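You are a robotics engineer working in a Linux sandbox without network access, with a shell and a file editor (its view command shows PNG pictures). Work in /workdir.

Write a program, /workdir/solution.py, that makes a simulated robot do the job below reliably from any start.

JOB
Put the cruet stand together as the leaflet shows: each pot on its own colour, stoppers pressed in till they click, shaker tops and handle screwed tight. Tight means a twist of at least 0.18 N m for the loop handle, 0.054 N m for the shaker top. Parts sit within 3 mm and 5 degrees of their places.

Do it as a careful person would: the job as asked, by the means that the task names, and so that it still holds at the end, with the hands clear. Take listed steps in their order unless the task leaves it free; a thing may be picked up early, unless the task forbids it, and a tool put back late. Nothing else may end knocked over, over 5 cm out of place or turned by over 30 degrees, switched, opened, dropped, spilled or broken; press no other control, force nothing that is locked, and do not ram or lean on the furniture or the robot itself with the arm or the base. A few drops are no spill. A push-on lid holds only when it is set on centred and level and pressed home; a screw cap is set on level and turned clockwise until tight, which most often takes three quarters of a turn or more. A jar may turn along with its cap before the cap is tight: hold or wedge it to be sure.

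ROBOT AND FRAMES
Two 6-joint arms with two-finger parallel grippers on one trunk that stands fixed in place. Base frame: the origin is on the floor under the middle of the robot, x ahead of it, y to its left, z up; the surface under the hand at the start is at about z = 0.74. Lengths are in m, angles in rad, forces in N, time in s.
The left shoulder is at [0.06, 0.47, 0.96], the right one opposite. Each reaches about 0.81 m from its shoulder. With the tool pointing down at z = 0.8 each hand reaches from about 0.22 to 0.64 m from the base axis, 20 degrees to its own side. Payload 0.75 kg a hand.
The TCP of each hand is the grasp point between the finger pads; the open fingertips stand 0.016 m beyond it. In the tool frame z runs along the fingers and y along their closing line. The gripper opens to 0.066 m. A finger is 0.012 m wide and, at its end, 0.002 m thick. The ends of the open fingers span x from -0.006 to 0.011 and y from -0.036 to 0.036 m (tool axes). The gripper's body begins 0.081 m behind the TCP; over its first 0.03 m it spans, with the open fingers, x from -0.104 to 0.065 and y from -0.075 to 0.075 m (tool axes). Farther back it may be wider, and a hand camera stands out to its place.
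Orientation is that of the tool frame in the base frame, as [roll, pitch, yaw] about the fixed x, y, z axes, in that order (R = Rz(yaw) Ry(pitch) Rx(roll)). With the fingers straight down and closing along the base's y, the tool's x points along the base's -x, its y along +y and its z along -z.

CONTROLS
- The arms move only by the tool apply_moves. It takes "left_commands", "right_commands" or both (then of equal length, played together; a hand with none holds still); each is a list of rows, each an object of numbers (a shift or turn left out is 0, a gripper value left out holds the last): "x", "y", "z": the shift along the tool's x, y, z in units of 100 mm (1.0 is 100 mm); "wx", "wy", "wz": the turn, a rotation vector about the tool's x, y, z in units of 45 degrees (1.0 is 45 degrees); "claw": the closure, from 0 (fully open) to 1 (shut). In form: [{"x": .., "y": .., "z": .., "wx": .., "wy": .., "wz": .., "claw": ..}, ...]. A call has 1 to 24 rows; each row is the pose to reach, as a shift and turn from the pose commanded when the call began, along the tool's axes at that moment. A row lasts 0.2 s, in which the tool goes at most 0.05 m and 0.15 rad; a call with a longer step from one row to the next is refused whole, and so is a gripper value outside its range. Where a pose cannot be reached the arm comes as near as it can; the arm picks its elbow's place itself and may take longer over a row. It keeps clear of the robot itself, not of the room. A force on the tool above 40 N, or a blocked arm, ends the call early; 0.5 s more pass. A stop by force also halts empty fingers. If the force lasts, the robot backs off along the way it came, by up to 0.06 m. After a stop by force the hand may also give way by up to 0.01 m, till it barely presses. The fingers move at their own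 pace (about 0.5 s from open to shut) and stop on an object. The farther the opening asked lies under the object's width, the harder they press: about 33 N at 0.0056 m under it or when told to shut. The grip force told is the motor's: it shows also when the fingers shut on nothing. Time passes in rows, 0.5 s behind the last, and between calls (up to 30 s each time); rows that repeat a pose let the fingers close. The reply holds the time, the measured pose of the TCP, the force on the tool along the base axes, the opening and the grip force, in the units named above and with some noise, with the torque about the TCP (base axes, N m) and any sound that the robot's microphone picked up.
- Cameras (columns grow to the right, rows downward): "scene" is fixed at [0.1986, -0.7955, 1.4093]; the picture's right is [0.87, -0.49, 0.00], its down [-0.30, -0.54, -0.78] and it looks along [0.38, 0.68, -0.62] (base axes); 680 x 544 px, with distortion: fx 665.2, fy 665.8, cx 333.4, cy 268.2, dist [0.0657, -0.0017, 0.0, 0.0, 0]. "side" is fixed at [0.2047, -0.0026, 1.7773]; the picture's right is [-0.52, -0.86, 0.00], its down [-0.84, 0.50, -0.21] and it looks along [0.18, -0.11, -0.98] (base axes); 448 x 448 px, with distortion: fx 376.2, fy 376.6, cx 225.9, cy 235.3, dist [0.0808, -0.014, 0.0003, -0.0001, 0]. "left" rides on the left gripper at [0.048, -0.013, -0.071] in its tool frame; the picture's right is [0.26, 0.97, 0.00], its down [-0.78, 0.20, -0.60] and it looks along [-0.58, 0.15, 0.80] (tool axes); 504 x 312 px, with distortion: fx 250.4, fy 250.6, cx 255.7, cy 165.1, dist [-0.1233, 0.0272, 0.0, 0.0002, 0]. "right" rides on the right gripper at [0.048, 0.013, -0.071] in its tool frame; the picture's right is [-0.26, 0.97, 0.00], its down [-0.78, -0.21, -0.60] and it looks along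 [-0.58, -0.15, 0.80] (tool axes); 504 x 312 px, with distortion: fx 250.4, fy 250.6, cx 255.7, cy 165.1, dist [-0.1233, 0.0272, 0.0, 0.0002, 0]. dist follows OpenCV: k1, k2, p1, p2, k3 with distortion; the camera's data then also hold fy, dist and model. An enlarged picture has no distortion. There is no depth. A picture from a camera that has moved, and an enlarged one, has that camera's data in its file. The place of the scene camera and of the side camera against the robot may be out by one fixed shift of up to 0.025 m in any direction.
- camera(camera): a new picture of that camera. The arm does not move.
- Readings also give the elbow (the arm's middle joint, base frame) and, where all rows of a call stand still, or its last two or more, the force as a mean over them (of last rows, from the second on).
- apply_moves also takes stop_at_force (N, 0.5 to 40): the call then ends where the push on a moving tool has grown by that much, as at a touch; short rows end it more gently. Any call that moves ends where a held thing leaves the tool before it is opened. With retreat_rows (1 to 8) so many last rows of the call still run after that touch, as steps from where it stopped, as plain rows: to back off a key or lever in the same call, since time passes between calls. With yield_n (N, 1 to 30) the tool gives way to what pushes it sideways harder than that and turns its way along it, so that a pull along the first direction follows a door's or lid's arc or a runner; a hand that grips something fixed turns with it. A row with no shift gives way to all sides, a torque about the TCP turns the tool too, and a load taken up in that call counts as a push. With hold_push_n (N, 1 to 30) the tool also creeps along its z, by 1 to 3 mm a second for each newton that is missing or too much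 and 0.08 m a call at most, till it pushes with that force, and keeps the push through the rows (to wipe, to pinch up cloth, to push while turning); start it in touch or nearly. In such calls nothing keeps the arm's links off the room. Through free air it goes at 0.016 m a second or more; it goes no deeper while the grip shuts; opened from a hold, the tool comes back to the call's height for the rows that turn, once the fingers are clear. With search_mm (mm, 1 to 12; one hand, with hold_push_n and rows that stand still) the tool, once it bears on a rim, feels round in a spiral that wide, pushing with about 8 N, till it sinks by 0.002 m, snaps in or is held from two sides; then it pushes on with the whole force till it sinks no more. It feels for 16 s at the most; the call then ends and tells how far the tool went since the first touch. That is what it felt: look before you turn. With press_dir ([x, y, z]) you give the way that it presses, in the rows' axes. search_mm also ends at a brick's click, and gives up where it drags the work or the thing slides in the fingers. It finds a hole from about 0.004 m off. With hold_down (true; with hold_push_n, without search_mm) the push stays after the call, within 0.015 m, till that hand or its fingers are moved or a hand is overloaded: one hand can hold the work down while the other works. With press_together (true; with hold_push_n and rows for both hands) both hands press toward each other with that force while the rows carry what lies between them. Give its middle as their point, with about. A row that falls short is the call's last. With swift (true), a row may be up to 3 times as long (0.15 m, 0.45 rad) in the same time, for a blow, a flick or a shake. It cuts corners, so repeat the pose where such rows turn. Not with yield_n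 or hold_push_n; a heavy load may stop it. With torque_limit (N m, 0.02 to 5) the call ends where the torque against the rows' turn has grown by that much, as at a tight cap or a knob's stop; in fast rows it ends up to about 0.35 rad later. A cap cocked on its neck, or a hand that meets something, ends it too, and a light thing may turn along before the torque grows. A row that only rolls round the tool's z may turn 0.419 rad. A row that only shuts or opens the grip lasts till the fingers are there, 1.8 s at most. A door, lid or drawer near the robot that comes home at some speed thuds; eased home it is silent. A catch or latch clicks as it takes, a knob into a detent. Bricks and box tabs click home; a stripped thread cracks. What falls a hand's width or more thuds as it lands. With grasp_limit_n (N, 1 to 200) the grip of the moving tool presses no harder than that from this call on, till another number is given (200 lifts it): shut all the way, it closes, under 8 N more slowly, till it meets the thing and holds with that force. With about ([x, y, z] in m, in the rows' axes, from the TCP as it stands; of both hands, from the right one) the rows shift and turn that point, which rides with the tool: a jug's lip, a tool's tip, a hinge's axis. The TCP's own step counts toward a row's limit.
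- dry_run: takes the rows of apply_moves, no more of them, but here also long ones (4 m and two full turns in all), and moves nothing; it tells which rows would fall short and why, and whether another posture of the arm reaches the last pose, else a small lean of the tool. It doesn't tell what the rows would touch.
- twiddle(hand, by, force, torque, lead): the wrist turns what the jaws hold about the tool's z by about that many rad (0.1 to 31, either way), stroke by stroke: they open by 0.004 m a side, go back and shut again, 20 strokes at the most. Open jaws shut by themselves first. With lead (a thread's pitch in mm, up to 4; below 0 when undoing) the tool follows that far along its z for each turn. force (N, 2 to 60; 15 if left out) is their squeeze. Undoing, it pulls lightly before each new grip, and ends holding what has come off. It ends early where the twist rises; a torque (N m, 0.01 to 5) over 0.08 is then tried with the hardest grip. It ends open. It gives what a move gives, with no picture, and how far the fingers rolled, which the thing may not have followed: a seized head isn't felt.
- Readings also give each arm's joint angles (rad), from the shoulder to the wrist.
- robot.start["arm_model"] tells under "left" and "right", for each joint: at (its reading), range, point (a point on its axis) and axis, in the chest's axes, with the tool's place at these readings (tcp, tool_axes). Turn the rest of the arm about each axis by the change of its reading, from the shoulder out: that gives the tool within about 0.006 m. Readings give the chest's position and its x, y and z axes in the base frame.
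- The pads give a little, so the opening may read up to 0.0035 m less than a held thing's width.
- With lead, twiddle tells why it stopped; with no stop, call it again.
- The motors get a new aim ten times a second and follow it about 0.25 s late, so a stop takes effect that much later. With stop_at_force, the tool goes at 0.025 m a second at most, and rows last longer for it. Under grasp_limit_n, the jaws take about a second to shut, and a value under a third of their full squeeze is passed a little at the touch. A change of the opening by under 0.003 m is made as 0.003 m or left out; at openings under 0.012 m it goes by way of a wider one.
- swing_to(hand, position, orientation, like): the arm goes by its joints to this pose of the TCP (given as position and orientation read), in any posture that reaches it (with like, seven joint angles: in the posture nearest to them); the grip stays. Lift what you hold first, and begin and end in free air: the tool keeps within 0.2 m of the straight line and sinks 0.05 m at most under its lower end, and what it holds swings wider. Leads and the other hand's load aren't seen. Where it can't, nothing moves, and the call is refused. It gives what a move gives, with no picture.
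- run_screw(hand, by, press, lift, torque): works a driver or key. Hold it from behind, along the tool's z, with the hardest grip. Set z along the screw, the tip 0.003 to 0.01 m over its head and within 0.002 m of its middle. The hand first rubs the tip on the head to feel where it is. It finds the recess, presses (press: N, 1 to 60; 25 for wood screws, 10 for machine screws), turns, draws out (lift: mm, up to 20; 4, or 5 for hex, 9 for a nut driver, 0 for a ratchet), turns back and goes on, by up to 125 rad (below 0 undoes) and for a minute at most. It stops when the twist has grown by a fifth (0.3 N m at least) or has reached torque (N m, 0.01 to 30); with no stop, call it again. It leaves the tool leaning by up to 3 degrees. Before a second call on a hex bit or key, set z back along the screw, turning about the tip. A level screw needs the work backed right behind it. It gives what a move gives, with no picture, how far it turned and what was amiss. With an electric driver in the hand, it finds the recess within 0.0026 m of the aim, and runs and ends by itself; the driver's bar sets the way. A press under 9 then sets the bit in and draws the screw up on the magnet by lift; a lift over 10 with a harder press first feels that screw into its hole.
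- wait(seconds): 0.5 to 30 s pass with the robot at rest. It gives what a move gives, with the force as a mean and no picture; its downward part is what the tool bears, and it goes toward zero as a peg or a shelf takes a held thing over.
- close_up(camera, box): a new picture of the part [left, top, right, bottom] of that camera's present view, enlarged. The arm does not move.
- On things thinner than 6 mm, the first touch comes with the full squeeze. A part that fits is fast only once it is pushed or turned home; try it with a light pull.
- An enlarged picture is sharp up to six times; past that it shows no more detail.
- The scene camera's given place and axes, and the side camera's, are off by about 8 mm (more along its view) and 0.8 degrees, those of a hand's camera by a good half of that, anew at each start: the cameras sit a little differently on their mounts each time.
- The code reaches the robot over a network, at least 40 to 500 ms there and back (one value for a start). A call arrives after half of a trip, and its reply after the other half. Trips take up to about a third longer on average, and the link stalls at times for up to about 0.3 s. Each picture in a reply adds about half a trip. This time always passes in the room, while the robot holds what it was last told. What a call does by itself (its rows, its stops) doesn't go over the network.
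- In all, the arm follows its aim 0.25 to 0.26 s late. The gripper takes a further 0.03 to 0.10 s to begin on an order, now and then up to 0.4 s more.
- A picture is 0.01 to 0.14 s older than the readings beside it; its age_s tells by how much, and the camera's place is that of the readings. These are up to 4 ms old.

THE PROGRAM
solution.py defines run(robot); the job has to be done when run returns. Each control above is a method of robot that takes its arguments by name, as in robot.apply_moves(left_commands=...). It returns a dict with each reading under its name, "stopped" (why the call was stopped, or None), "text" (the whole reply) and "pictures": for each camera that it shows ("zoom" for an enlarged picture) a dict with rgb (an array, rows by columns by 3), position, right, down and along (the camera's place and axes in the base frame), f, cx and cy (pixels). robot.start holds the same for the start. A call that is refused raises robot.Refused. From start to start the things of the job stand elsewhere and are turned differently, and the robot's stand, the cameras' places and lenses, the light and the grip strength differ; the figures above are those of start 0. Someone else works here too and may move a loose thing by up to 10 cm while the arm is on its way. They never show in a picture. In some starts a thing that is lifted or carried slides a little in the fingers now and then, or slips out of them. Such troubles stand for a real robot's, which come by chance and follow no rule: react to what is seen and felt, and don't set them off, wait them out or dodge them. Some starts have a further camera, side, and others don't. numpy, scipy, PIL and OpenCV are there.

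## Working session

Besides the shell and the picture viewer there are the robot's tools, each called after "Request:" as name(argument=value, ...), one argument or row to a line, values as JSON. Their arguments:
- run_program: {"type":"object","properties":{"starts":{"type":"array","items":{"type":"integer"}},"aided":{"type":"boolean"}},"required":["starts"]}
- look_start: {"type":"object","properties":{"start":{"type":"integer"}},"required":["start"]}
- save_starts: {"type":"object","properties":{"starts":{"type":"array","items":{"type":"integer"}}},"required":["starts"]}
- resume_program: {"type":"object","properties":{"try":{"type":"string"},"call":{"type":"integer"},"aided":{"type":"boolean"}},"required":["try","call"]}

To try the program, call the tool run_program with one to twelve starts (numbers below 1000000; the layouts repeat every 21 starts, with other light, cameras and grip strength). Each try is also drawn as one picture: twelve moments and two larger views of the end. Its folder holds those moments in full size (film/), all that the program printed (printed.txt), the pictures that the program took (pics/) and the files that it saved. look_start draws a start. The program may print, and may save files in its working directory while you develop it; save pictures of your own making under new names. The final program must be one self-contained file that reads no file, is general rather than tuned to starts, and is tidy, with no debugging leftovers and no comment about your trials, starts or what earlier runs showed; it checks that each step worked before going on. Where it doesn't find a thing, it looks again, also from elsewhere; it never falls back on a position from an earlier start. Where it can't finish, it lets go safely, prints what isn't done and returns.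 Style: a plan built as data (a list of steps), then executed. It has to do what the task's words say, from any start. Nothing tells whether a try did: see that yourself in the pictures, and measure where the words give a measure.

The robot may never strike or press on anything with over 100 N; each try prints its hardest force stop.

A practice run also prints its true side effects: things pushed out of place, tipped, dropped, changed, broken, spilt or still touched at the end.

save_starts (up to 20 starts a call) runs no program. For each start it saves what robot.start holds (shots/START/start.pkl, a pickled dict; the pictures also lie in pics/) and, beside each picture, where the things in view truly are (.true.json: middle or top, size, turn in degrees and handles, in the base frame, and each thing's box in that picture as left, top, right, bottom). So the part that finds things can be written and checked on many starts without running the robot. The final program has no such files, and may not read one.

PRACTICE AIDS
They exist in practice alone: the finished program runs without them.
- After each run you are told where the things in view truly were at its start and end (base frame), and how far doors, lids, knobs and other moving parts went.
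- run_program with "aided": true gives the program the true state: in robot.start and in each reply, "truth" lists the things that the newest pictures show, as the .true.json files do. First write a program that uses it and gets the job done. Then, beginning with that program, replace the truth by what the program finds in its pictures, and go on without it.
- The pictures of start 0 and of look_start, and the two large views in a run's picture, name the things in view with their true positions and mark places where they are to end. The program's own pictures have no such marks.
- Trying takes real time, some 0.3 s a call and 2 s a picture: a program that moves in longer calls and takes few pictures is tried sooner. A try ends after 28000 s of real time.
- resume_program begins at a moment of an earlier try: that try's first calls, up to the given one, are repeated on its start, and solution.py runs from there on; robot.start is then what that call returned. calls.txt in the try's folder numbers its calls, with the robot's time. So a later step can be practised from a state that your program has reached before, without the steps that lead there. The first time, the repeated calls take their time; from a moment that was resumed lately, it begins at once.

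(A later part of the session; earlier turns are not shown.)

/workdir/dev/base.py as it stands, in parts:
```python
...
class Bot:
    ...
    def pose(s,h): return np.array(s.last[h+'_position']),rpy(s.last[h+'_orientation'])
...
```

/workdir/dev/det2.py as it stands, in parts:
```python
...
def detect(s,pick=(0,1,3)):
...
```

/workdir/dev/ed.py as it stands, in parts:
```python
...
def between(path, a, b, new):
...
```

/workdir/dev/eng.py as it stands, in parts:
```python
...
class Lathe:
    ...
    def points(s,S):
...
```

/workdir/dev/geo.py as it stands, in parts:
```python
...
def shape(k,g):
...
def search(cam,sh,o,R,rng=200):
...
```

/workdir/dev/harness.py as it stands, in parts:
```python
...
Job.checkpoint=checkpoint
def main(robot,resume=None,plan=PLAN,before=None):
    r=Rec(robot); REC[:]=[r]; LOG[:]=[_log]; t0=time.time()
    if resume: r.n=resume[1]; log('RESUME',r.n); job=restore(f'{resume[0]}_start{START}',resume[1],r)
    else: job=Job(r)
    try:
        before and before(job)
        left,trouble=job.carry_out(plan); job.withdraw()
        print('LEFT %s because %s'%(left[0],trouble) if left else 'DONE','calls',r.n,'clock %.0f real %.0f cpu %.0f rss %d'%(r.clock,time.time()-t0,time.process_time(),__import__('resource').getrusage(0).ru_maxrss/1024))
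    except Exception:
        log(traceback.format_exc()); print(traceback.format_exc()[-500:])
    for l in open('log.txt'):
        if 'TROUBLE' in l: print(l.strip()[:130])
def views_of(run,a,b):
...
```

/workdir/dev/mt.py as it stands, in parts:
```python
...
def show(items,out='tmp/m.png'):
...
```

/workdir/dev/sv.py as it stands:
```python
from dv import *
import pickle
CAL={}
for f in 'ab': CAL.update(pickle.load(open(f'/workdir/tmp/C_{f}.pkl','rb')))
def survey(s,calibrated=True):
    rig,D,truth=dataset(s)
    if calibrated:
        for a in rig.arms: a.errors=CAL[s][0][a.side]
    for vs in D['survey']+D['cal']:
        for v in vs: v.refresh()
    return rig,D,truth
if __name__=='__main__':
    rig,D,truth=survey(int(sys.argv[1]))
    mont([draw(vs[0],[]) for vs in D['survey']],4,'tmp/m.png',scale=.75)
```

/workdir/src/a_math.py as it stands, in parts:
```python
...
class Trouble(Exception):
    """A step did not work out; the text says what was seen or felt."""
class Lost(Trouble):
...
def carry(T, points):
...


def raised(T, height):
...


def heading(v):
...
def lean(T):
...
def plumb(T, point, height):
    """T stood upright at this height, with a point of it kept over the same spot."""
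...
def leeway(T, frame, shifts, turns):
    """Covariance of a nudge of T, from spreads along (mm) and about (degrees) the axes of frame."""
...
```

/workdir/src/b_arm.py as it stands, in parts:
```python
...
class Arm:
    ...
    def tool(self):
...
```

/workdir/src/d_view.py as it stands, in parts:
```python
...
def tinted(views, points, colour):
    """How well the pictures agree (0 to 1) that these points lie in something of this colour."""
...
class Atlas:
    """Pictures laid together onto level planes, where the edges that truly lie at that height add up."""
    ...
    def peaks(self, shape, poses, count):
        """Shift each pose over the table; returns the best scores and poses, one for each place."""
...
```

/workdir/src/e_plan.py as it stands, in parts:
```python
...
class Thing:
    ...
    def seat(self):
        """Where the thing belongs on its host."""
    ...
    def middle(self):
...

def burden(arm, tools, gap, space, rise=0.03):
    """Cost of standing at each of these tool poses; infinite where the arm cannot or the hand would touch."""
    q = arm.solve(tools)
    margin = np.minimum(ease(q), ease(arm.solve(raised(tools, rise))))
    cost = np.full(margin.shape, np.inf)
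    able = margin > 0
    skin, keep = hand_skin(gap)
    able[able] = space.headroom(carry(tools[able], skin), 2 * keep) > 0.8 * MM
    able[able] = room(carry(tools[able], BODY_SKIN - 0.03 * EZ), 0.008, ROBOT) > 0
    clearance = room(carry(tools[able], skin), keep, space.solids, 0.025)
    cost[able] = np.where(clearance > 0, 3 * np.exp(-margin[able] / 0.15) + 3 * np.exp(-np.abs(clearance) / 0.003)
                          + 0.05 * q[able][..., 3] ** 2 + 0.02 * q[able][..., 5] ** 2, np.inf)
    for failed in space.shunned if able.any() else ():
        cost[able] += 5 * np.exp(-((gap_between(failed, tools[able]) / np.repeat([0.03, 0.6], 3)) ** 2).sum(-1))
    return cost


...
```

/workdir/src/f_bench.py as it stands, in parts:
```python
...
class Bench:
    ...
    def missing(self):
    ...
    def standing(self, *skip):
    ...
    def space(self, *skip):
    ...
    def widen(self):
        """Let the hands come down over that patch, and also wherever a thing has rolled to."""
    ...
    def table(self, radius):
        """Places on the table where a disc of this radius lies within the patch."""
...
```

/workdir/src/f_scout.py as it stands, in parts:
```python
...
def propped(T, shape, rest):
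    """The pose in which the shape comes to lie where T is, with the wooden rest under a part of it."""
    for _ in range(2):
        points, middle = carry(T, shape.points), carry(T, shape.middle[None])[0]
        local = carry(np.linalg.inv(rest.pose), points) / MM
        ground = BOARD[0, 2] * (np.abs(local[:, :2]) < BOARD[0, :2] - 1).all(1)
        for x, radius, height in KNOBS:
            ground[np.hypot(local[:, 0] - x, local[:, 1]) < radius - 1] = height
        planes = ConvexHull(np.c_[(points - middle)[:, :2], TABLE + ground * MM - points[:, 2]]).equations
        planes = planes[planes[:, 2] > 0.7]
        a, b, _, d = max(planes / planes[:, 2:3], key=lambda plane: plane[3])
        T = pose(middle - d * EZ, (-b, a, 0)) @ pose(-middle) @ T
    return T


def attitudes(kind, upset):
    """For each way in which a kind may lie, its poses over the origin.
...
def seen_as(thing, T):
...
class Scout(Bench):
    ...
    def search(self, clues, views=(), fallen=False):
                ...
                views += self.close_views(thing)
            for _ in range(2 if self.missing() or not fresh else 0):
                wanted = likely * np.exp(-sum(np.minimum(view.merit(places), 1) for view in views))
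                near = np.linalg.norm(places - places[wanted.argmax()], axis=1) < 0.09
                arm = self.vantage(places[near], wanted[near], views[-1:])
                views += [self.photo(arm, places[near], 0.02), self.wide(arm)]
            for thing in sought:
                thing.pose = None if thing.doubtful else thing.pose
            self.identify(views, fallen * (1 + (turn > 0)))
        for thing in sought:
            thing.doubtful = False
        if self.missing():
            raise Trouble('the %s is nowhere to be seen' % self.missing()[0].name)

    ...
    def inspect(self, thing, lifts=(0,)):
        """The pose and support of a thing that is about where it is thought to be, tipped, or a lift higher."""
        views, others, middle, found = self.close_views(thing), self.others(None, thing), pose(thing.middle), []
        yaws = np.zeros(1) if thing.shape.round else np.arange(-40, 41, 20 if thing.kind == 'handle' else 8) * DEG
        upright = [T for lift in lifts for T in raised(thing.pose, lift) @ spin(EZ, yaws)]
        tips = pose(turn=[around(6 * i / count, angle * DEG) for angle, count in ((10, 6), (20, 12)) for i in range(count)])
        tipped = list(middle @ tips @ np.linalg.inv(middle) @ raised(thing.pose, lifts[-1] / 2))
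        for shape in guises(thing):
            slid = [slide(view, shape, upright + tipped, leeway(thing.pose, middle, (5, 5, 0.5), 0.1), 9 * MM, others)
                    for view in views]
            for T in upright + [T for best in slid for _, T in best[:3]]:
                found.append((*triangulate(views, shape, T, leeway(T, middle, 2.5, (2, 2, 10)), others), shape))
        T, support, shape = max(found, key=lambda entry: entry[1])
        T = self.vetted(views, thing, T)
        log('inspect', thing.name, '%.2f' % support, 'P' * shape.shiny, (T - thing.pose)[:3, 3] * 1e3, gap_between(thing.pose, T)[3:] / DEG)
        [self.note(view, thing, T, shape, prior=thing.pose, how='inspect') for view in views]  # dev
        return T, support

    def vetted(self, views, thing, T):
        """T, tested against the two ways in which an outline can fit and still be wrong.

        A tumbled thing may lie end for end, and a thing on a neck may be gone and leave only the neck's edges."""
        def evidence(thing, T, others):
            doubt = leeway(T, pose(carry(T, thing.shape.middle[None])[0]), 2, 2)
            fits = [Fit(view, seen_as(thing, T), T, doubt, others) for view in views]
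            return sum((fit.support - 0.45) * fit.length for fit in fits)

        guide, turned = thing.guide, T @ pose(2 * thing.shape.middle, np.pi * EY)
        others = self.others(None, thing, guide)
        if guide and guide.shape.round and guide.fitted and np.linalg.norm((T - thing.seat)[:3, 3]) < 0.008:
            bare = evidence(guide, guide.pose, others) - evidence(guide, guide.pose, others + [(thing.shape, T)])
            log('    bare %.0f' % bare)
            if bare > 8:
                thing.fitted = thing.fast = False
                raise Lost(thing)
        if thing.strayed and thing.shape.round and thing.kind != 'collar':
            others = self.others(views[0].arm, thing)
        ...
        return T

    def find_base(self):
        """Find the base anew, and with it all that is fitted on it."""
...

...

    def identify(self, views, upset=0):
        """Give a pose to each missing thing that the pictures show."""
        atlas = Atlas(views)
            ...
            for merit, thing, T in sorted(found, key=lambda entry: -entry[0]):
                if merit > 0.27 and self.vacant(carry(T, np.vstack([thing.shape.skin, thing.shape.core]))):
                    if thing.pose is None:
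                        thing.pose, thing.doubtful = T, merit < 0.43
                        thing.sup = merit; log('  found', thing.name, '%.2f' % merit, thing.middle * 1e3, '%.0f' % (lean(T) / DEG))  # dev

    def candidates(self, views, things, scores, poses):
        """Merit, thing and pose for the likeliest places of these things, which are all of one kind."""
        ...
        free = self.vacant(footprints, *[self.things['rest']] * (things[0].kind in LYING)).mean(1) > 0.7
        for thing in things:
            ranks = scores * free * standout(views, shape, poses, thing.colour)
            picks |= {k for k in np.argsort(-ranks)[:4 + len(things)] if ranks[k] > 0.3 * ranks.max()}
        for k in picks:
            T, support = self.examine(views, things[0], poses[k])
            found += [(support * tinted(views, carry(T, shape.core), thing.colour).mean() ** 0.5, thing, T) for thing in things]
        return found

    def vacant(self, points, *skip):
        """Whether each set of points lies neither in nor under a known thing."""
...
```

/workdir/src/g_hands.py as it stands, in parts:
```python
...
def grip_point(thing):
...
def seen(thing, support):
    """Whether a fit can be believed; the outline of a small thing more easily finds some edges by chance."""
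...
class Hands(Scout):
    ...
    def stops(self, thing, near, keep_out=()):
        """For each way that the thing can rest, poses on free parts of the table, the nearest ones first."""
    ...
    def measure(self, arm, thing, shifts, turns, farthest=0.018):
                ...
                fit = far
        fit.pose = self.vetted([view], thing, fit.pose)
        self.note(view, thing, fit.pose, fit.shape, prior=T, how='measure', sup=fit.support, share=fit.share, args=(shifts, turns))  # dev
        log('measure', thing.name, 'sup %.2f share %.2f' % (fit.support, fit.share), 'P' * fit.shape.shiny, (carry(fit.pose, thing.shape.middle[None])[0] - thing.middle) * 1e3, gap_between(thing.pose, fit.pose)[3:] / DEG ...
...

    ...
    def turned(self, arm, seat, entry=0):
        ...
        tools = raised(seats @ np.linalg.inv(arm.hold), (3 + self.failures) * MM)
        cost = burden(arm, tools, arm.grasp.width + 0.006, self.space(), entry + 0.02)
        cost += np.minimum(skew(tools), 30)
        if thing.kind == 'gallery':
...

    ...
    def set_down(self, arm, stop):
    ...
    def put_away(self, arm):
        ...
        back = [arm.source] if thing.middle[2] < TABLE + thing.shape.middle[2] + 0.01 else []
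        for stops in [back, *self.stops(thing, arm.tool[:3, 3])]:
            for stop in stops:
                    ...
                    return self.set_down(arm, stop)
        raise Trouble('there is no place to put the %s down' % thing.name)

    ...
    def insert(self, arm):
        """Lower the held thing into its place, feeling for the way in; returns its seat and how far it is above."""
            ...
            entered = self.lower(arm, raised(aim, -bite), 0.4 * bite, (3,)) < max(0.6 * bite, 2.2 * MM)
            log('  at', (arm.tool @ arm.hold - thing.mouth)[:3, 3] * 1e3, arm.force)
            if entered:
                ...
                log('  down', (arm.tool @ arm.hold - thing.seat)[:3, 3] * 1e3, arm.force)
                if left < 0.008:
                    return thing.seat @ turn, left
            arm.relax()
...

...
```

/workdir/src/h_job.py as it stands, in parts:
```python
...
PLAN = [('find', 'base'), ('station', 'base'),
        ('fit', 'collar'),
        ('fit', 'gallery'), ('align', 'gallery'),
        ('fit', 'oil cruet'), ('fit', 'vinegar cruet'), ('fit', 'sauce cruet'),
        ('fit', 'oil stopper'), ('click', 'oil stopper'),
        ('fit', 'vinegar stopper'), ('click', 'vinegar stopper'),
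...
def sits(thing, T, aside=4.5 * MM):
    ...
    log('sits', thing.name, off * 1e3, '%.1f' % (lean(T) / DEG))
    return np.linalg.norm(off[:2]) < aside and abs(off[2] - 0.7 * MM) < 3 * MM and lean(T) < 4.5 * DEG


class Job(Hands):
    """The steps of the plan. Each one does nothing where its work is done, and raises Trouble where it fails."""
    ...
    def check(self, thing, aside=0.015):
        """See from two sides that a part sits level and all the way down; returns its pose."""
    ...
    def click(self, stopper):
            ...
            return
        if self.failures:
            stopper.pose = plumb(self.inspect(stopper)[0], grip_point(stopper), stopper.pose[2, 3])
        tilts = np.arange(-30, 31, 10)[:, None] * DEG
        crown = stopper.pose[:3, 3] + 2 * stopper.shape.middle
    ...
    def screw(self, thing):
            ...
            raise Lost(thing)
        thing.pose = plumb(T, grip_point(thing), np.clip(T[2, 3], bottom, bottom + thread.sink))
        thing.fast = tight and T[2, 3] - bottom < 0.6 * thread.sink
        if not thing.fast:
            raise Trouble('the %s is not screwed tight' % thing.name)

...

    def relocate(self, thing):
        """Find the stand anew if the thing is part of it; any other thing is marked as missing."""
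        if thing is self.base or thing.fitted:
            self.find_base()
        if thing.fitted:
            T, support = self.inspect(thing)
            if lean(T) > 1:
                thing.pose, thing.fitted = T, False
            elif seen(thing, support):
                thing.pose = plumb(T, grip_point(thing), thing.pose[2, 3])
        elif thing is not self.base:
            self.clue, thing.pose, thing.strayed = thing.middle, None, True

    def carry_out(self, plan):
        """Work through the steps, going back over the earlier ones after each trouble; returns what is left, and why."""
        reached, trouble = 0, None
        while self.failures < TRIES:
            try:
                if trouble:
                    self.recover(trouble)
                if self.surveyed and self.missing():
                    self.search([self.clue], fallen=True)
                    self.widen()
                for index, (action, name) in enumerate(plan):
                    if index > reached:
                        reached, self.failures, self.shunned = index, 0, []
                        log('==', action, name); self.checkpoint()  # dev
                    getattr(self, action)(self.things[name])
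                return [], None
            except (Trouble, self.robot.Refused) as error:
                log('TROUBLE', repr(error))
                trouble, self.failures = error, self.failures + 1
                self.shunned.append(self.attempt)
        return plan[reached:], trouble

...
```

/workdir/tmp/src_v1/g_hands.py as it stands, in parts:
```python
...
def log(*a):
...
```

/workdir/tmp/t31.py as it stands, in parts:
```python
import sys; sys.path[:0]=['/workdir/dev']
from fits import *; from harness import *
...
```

```bash
cd /workdir; grep -n "sits sauce\|measure sauce" runs/030_start112/log.txt | cut -c1-150; cat > tmp/e3.py <<'EOF'
import sys; sys.path.insert(0,'/workdir/dev'); from ed import *
sub(S,"planes = planes[planes[:, 2] > 0.7]","planes = planes[planes[:, 2] >= min(0.7, planes[:, 2].max())]")
sub(S,"        T = self.vetted(views, thing, T)\n","        T, support = self.vetted(views, thing, T, support)\n")
between(S,"    def vetted(self","    def find_base",'''    def vetted(self, views, thing, T, support):
        """A fit's pose and support, tested against the two ways in which an outline can fit and still be wrong.

        A thing on a neck may be gone and leave only the neck's edges, and a tumbled thing may lie end for end."""
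        def evidence(thing, T, others):
            doubt = leeway(T, pose(carry(T, thing.shape.middle[None])[0]), 2, 2)
            fits = [Fit(view, seen_as(thing, T), T, doubt, others) for view in views]
            return np.mean([(fit.support - 0.45) * fit.length for fit in fits])

        guide, turned = thing.guide, T @ pose(2 * thing.shape.middle, np.pi * EY)
        others = self.others(None, thing, guide)
        if guide and guide.shape.round and guide.fitted and np.linalg.norm((T - thing.seat)[:3, 3]) < 0.008:
            bare = evidence(guide, guide.pose, others) - evidence(guide, guide.pose, others + [(thing.shape, T)])
            log('    bare %.0f' % bare)
            if bare > 8 + 80 * max(0, support - 0.6):
                return T, 0
        if thing.strayed and thing.shape.round and thing.kind != 'collar':
            others = self.others(views[0].arm, thing)
            log('    either way %.0f %.0f' % (evidence(thing, T, others), evidence(thing, turned, others)))
            if evidence(thing, turned, others) > max(evidence(thing, T, others), 0) + 5:
                return turned, support
        return T, support

''')
sub(G,"        fit.pose = self.vetted([view], thing, fit.pose)\n","        fit.pose, fit.support = self.vetted([view], thing, fit.pose, fit.support)\n")
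sub(G,"self.vetted([view], thing, fit.pose)\n            log('    bias'","self.vetted([view], thing, fit.pose, fit.support)[0]\n            log('    bias'")
# search: places that were looked at closely need a better merit
sub(S,"            self.identify(views, fallen * (1 + (turn > 0)))","            self.identify(views, fallen * (1 + (turn > 0)), checked)")
sub(S,'''    def identify(self, views, upset=0):
        """Give a pose to each missing thing that the pictures show."""''','''    def identify(self, views, upset=0, checked=()):
        """Give a pose to each missing thing that the pictures show; more is asked at places seen from close by."""''')
sub(S,"""                if merit > 0.27 and self.vacant(carry(T, np.vstack([thing.shape.skin, thing.shape.core]))):
                    if thing.pose is None:
""","""                points = carry(T, np.vstack([thing.shape.skin, thing.shape.core]))
                close = any(np.linalg.norm(place - points.mean(0)) < 0.03 for place in checked)
                if merit > (0.38 if close and thing.colour != 'metal' else 0.27) and self.vacant(points):
                    if thing.pose is None:
""")
sub(S,"""            found += [(support * tinted(views, carry(T, shape.core), thing.colour).mean() ** 0.5, thing, T) for thing in things]
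""","""            for thing in things:
                tint = tinted(views, carry(T, shape.core), thing.colour).mean()
                # The polished handle takes on the colour of the table.
                found.append((support * max(tint, 0.45 * (thing.kind == 'handle')) ** 0.5, thing, T))
""")
# less caution for what is already held
sub(E,"def burden(arm, tools, gap, space, rise=0.03):","def burden(arm, tools, gap, space, rise=0.03, caution=2):")
sub(E,"2 * keep) > 0.8 * MM","caution * keep) > 0.8 * MM")
sub(G,"self.space(), entry + 0.02)\n        cost += np.minimum","self.space(), entry + 0.02, 1)\n        cost += np.minimum")
between(G,"        for stops in [back, *self.stops(thing, arm.tool[:3, 3])]:","        raise Trouble('there is no place to put","""        stops = back + [stop for stops in self.stops(thing, arm.source[:3, 3]) for stop in stops]
        for lift in (0, 0.008, 0.02):
            for stop in stops:
                if self.turned(arm, raised(stop, lift)) is not None:
                    return self.set_down(arm, raised(stop, lift))
""")
# a top is not lifted again
sub(G,"""            log('  at', (arm.tool""","""            # A top that has caught its thread would draw the shaker out with it, so it is never lifted again.
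            entered |= thing.kind == 'top'
            log('  at', (arm.tool""")
sub(G,"                if left < 0.008:\n","                if left < 0.008 or thing.kind == 'top':\n")
sub(H,"""    return np.linalg.norm(off[:2]) < aside and abs(off[2] - 0.7 * MM) < 3 * MM and lean(T) < 4.5 * DEG""",
"""    loose = 1.7 if thing.kind in THREADS else 1
    return np.linalg.norm(off[:2]) < aside and abs(off[2] - 0.7 * MM) < loose * 3 * MM and lean(T) < loose * 4.5 * DEG""")
sub(H,"""        if self.failures:
            stopper.pose = plumb(self.inspect(stopper)[0], grip_point(stopper), stopper.pose[2, 3])
""","""        if self.failures:
            stopper.pose = plumb(self.check(stopper), grip_point(stopper), stopper.pose[2, 3])
""")
sub(H,"""        thing.pose = plumb(T, grip_point(thing), np.clip(T[2, 3], bottom, bottom + thread.sink))
        thing.fast = tight and T[2, 3] - bottom < 0.6 * thread.sink
""","""        proud = (T[2, 3] - bottom) / thread.sink
        thing.fast, thing.fitted = tight and proud < 0.6, proud < 1.15
        thing.pose = plumb(T, grip_point(thing), bottom + np.clip(proud, 0, 1) * thread.sink) if thing.fitted else T
""")
between(H,"    def relocate(self, thing):","    def carry_out",'''    def relocate(self, thing):
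        """Find the stand anew if the thing is part of it; a thing that is not seen there is marked as missing."""
        if thing is self.base or thing.fitted:
            self.find_base()
        if thing.fitted:
            T, support = self.inspect(thing)
            if lean(T) > 1:
                thing.pose, thing.fitted = T, False
                return
            if seen(thing, support):
                thing.pose = plumb(T, grip_point(thing), thing.pose[2, 3])
            if seen(thing, support) or any(other.fitted and other.guide is thing for other in self.standing()):
                return
        if thing is not self.base:
            self.clue = pose(thing.middle, EZ * heading(thing.pose[:3, 0]))
            thing.pose, thing.fitted, thing.fast, thing.strayed = None, False, False, True

    def seek(self, thing):
        """Find a missing thing: in its own place if it was lost near there, or else on the table."""
        placed = thing.host and (thing.host.fitted or thing.host is self.base)
        if placed and np.linalg.norm((thing.seat - self.clue)[:2, 3]) < 0.04:
            thing.pose, found = pose((thing.seat - self.clue)[:3, 3]) @ self.clue, None
            try:
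                T, support = self.inspect(thing, (0, 6 * MM))
                found = T if seen(thing, support - 0.12) else None
            finally:
                thing.pose = found
            if found is not None and sits(thing, T):
                thing.pose, thing.fitted = plumb(T, grip_point(thing), thing.seat[2, 3]), True
        self.search([self.clue[:3, 3]], fallen=True)
        self.widen()

''')
sub(H,"""                    self.search([self.clue], fallen=True)
                    self.widen()
""","""                    self.seek(self.missing()[0])
""")
sub(H,"""            except (Trouble, self.robot.Refused) as error:
                log('TROUBLE', repr(error))
""","""            except Exception as error:
                log('TROUBLE', repr(error), '' if isinstance(error, Trouble) else __import__('traceback').format_exc())
""")
sub(H,"""            except (Trouble, self.robot.Refused) as error:
                print('While""","""            except Exception as error:
                print('While""")
EOF
python3 tmp/e3.py; sed -n '/def insert/,/def lower/p' src/g_hands.py
```

```text
166:[432 755] measure sauce cruet sup 0.75 share 1.00  [-1.05  1.23  0.07] [ 0.01 -0.   -0.47]
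177:[460 798] measure sauce cruet sup 0.82 share 0.64  [ 1.44 -0.19 -0.41] [-0.24 -0.17 -0.08]
178:[460 798] sits sauce cruet [ 1.31 -0.43 -0.41] 0.3
220:[540 935] measure sauce stopper sup 0.77 share 1.00  [ 0.18 -0.57 -1.73] [-0.21 -0.75  0.02]
227:[557 965] measure sauce cruet sup 0.62 share 0.81  [-0.58  0.97  0.53] [ 0.08  1.15 -0.08]
235:[573 984] measure sauce stopper sup 0.82 share 0.84  [0.22 0.6  1.48] [ 0.41  2.82 -0.1 ]
    def insert(self, arm):
        """Lower the held thing into its place, feeling for the way in; returns its seat and how far it is above."""
        thing, bite, entered = arm.load, min(arm.load.entry, 0.008), False
        for count, probe in enumerate(PROBES):
            if entered or count % 4 == 0:
                turn = self.hover(arm, thing.seat, thing.entry)
                self.sight(arm, thing.guide)
            aim, foot = pose(probe) @ thing.mouth @ turn @ np.linalg.inv(arm.hold), arm.hold[:3, 3]
            arm.line(raised(aim, 0.012))
            arm.settle(raised(aim, 0.01), foot, 1.5 * MM, 2)
            arm.lift((aim - arm.tool)[2, 3] + 0.004, 0.004)
            arm.settle(raised(aim, 0.003), foot, 1 * MM, 5)
            aim = raised(arm.tool, (aim - arm.tool)[2, 3])
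            log('probe', probe * 1e3, 'from', (arm.tool @ arm.hold - thing.mouth)[:3, 3] * 1e3)
            entered = self.lower(arm, raised(aim, -bite), 0.4 * bite, (3,)) < max(0.6 * bite, 2.2 * MM)
            # A top that has caught its thread would draw the shaker out with it, so it is never lifted again.
            entered |= thing.kind == 'top'
            log('  at', (arm.tool @ arm.hold - thing.mouth)[:3, 3] * 1e3, arm.force)
            if entered:
                shift = (thing.seat - (thing.mouth + arm.tool @ arm.hold) / 2)[:3, 3] * (1, 1, 0)
                left = self.lower(arm, pose(shift) @ raised(aim, -thing.entry), 2.5 * MM, (8, 11, 14))
                log('  down', (arm.tool @ arm.hold - thing.seat)[:3, 3] * 1e3, arm.force)
                if left < 0.008 or thing.kind == 'top':
                    return thing.seat @ turn, left
            arm.relax()
            arm.line(raised(aim, 0.006), step=0.008)
        raise Lost(thing.guide)

    def lower(self, arm, goal, within, pushes):
```

```bash
cd /workdir; cat >> dev/harness.py <<'EOF'
class Forgetter(Job):
    """loses each listed thing once, just after it was let go in its place"""
    tolose={'collar','gallery','vinegar cruet','oil stopper','salt shaker','first top','crock','liner','lid','handle'}
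    def let_go(s,arm,T):
        thing=arm.load; fit=super().let_go(arm,T)
        if thing.name in s.tolose and not thing.fitted and np.linalg.norm((T-thing.seat)[:3,3])<.01:
            s.tolose=s.tolose-{thing.name}; log('FORGET',thing.name); raise Lost(thing)
        return fit
EOF
python3 - <<'EOF'
import sys; sys.path.insert(0,'/workdir/dev'); from ed import *
sub('/workdir/dev/harness.py',"def main(robot,resume=None,plan=PLAN,before=None):","def main(robot,resume=None,plan=PLAN,before=None,cls=Job):")
sub('/workdir/dev/harness.py',"    else: job=Job(r)\n","    else: job=cls(r)\n")
sub('/workdir/dev/harness.py',"        if 'TROUBLE' in l: print(l.strip()[:130])","        if 'TROUBLE' in l: print(l.strip().replace('is not where it was expected','').replace('TROUBLE ','')[:110])")
EOF
cat > solution.py <<'EOF'
import sys; sys.path[:0]=['/workdir/dev']
import harness
def run(robot): harness.main(robot,cls=harness.Forgetter if harness.START==124 else harness.Job)
EOF
(OMP_NUM_THREADS=1 python3 dev/sim.py 22 30 > tmp/a.txt 2>&1 & OMP_NUM_THREADS=1 python3 dev/det2.py 28 32 27 > tmp/b.txt 2>&1; wait); cat tmp/a.txt tmp/b.txt
```

```text
22 46s takes 22 [ 0.41 -0.06] first_top second_top crock DRAG15 oil_stopper sauce_stopper 110 110 290  
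30 58s takes 26 [ 0.41 -0.06] oil_cruet sauce_cruet oil_stopper first_top crock lid DRAG28 oil_stopper sauce_stopper 110 second_top 110 290  
28 44s bias [-0.6  0.   0. ] mad 1.4 ['collar 4mm 0d m0.55', 'lid 1023mm 0d m0.28', 'handle 1mm 1d m0.40']
32 43s bias [ 0.2 -0.3  0.1] mad 0.9 ['collar 1mm 0d m0.41', 'vinegar stopper 1mm 1d m0.41', 'second top 0mm 0d m0.43', 'handle 0mm 1d m0.33']
27 43s bias [-0.   0.6  0.1] mad 0.9 ['oil stopper 1mm 0d m0.38', 'second top 1mm 0d m0.41', 'handle 2mm 3d m0.35']
```

```bash
cd /workdir; cat > tmp/t33.py <<'EOF'
import sys; sys.path[:0]=['/workdir/dev']
from det2 import *
for s in map(int,sys.argv[1:]):
    b,views,truth=detect(s); t=b.things['handle']; P=t.pose; t.pose=None; atlas=Atlas(views); out=[]
    for poses in attitudes('handle',0):
        for m,_,T in b.candidates(views,[t],*atlas.peaks(t.shape,poses,300)):
            tint=tinted(views,carry(T,t.shape.core),'metal').mean()
            out.append('%.2f(s%.2f t%.2f d%.0f%s)'%(m,m/max(tint,.45)**.5,tint,1e3*np.linalg.norm((T-P)[:3,3]),'' if b.vacant(carry(T,np.vstack([t.shape.skin,t.shape.core]))) else 'X'))
    print(s,*sorted(out)[::-1],flush=True)
EOF
(OMP_NUM_THREADS=1 python3 tmp/t33.py 29 32 27 22 36 > tmp/a.txt 2>&1 & OMP_NUM_THREADS=1 python3 tmp/t33.py 26 28 34 39 41 > tmp/b.txt 2>&1; wait); cat tmp/a.txt tmp/b.txt
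```

```text
29 0.35(s0.37 t0.92 d0) 0.25(s0.26 t0.89 d202X) 0.24(s0.26 t0.88 d191X) 0.24(s0.26 t0.87 d403X) 0.21(s0.25 t0.69 d365X)
32 0.33(s0.35 t0.88 d0) 0.29(s0.31 t0.86 d397X) 0.20(s0.29 t0.49 d223X) 0.11(s0.15 t0.56 d496) 0.10(s0.13 t0.65 d304)
27 0.36(s0.38 t0.93 d2) 0.16(s0.19 t0.69 d637) 0.15(s0.17 t0.77 d620) 0.14(s0.17 t0.73 d568) 0.10(s0.12 t0.77 d430X)
22 0.45(s0.48 t0.91 d0) 0.44(s0.47 t0.91 d0) 0.22(s0.23 t0.91 d275X) 0.21(s0.22 t0.90 d188X) 0.19(s0.19 t0.91 d255X)
36 0.48(s0.50 t0.92 d2) 0.31(s0.33 t0.84 d318X) 0.23(s0.24 t0.87 d391X) 0.17(s0.19 t0.85 d245X) 0.16(s0.17 t0.82 d248X)
26 0.41(s0.45 t0.87 d0) 0.23(s0.25 t0.88 d342X) 0.20(s0.21 t0.86 d392X) 0.17(s0.18 t0.85 d206X) 0.10(s0.11 t0.82 d124X)
28 0.41(s0.42 t0.94 d0) 0.21(s0.22 t0.87 d179X) 0.20(s0.22 t0.85 d318X) 0.20(s0.22 t0.85 d174X) 0.17(s0.19 t0.84 d154X)
34 0.52(s0.54 t0.92 d0) 0.25(s0.28 t0.82 d179X) 0.12(s0.16 t0.60 d668) 0.11(s0.13 t0.81 d221X) 0.06(s0.08 t0.63 d643)
39 0.43(s0.46 t0.86 d0) 0.24(s0.26 t0.89 d224X) 0.24(s0.25 t0.89 d224X) 0.23(s0.24 t0.92 d233X) 0.17(s0.18 t0.91 d71X)
41 0.45(s0.48 t0.89 d1) 0.17(s0.23 t0.60 d475X) 0.15(s0.17 t0.76 d362) 0.14(s0.16 t0.77 d279) 0.12(s0.14 t0.75 d325X)
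```

```bash
cd /workdir && ls && wc -l src/* && cat solution.py
```

```text
dev
pics
runs
shots
solution.py
src
start0
tmp
      0 src/__pycache__
    146 src/a_math.py
    189 src/b_arm.py
    187 src/c_shape.py
    365 src/d_view.py
    136 src/e_plan.py
    142 src/f_bench.py
    355 src/f_scout.py
    457 src/g_hands.py
    386 src/h_job.py
   2363 totalwc: src/__pycache__: Is a directory
```

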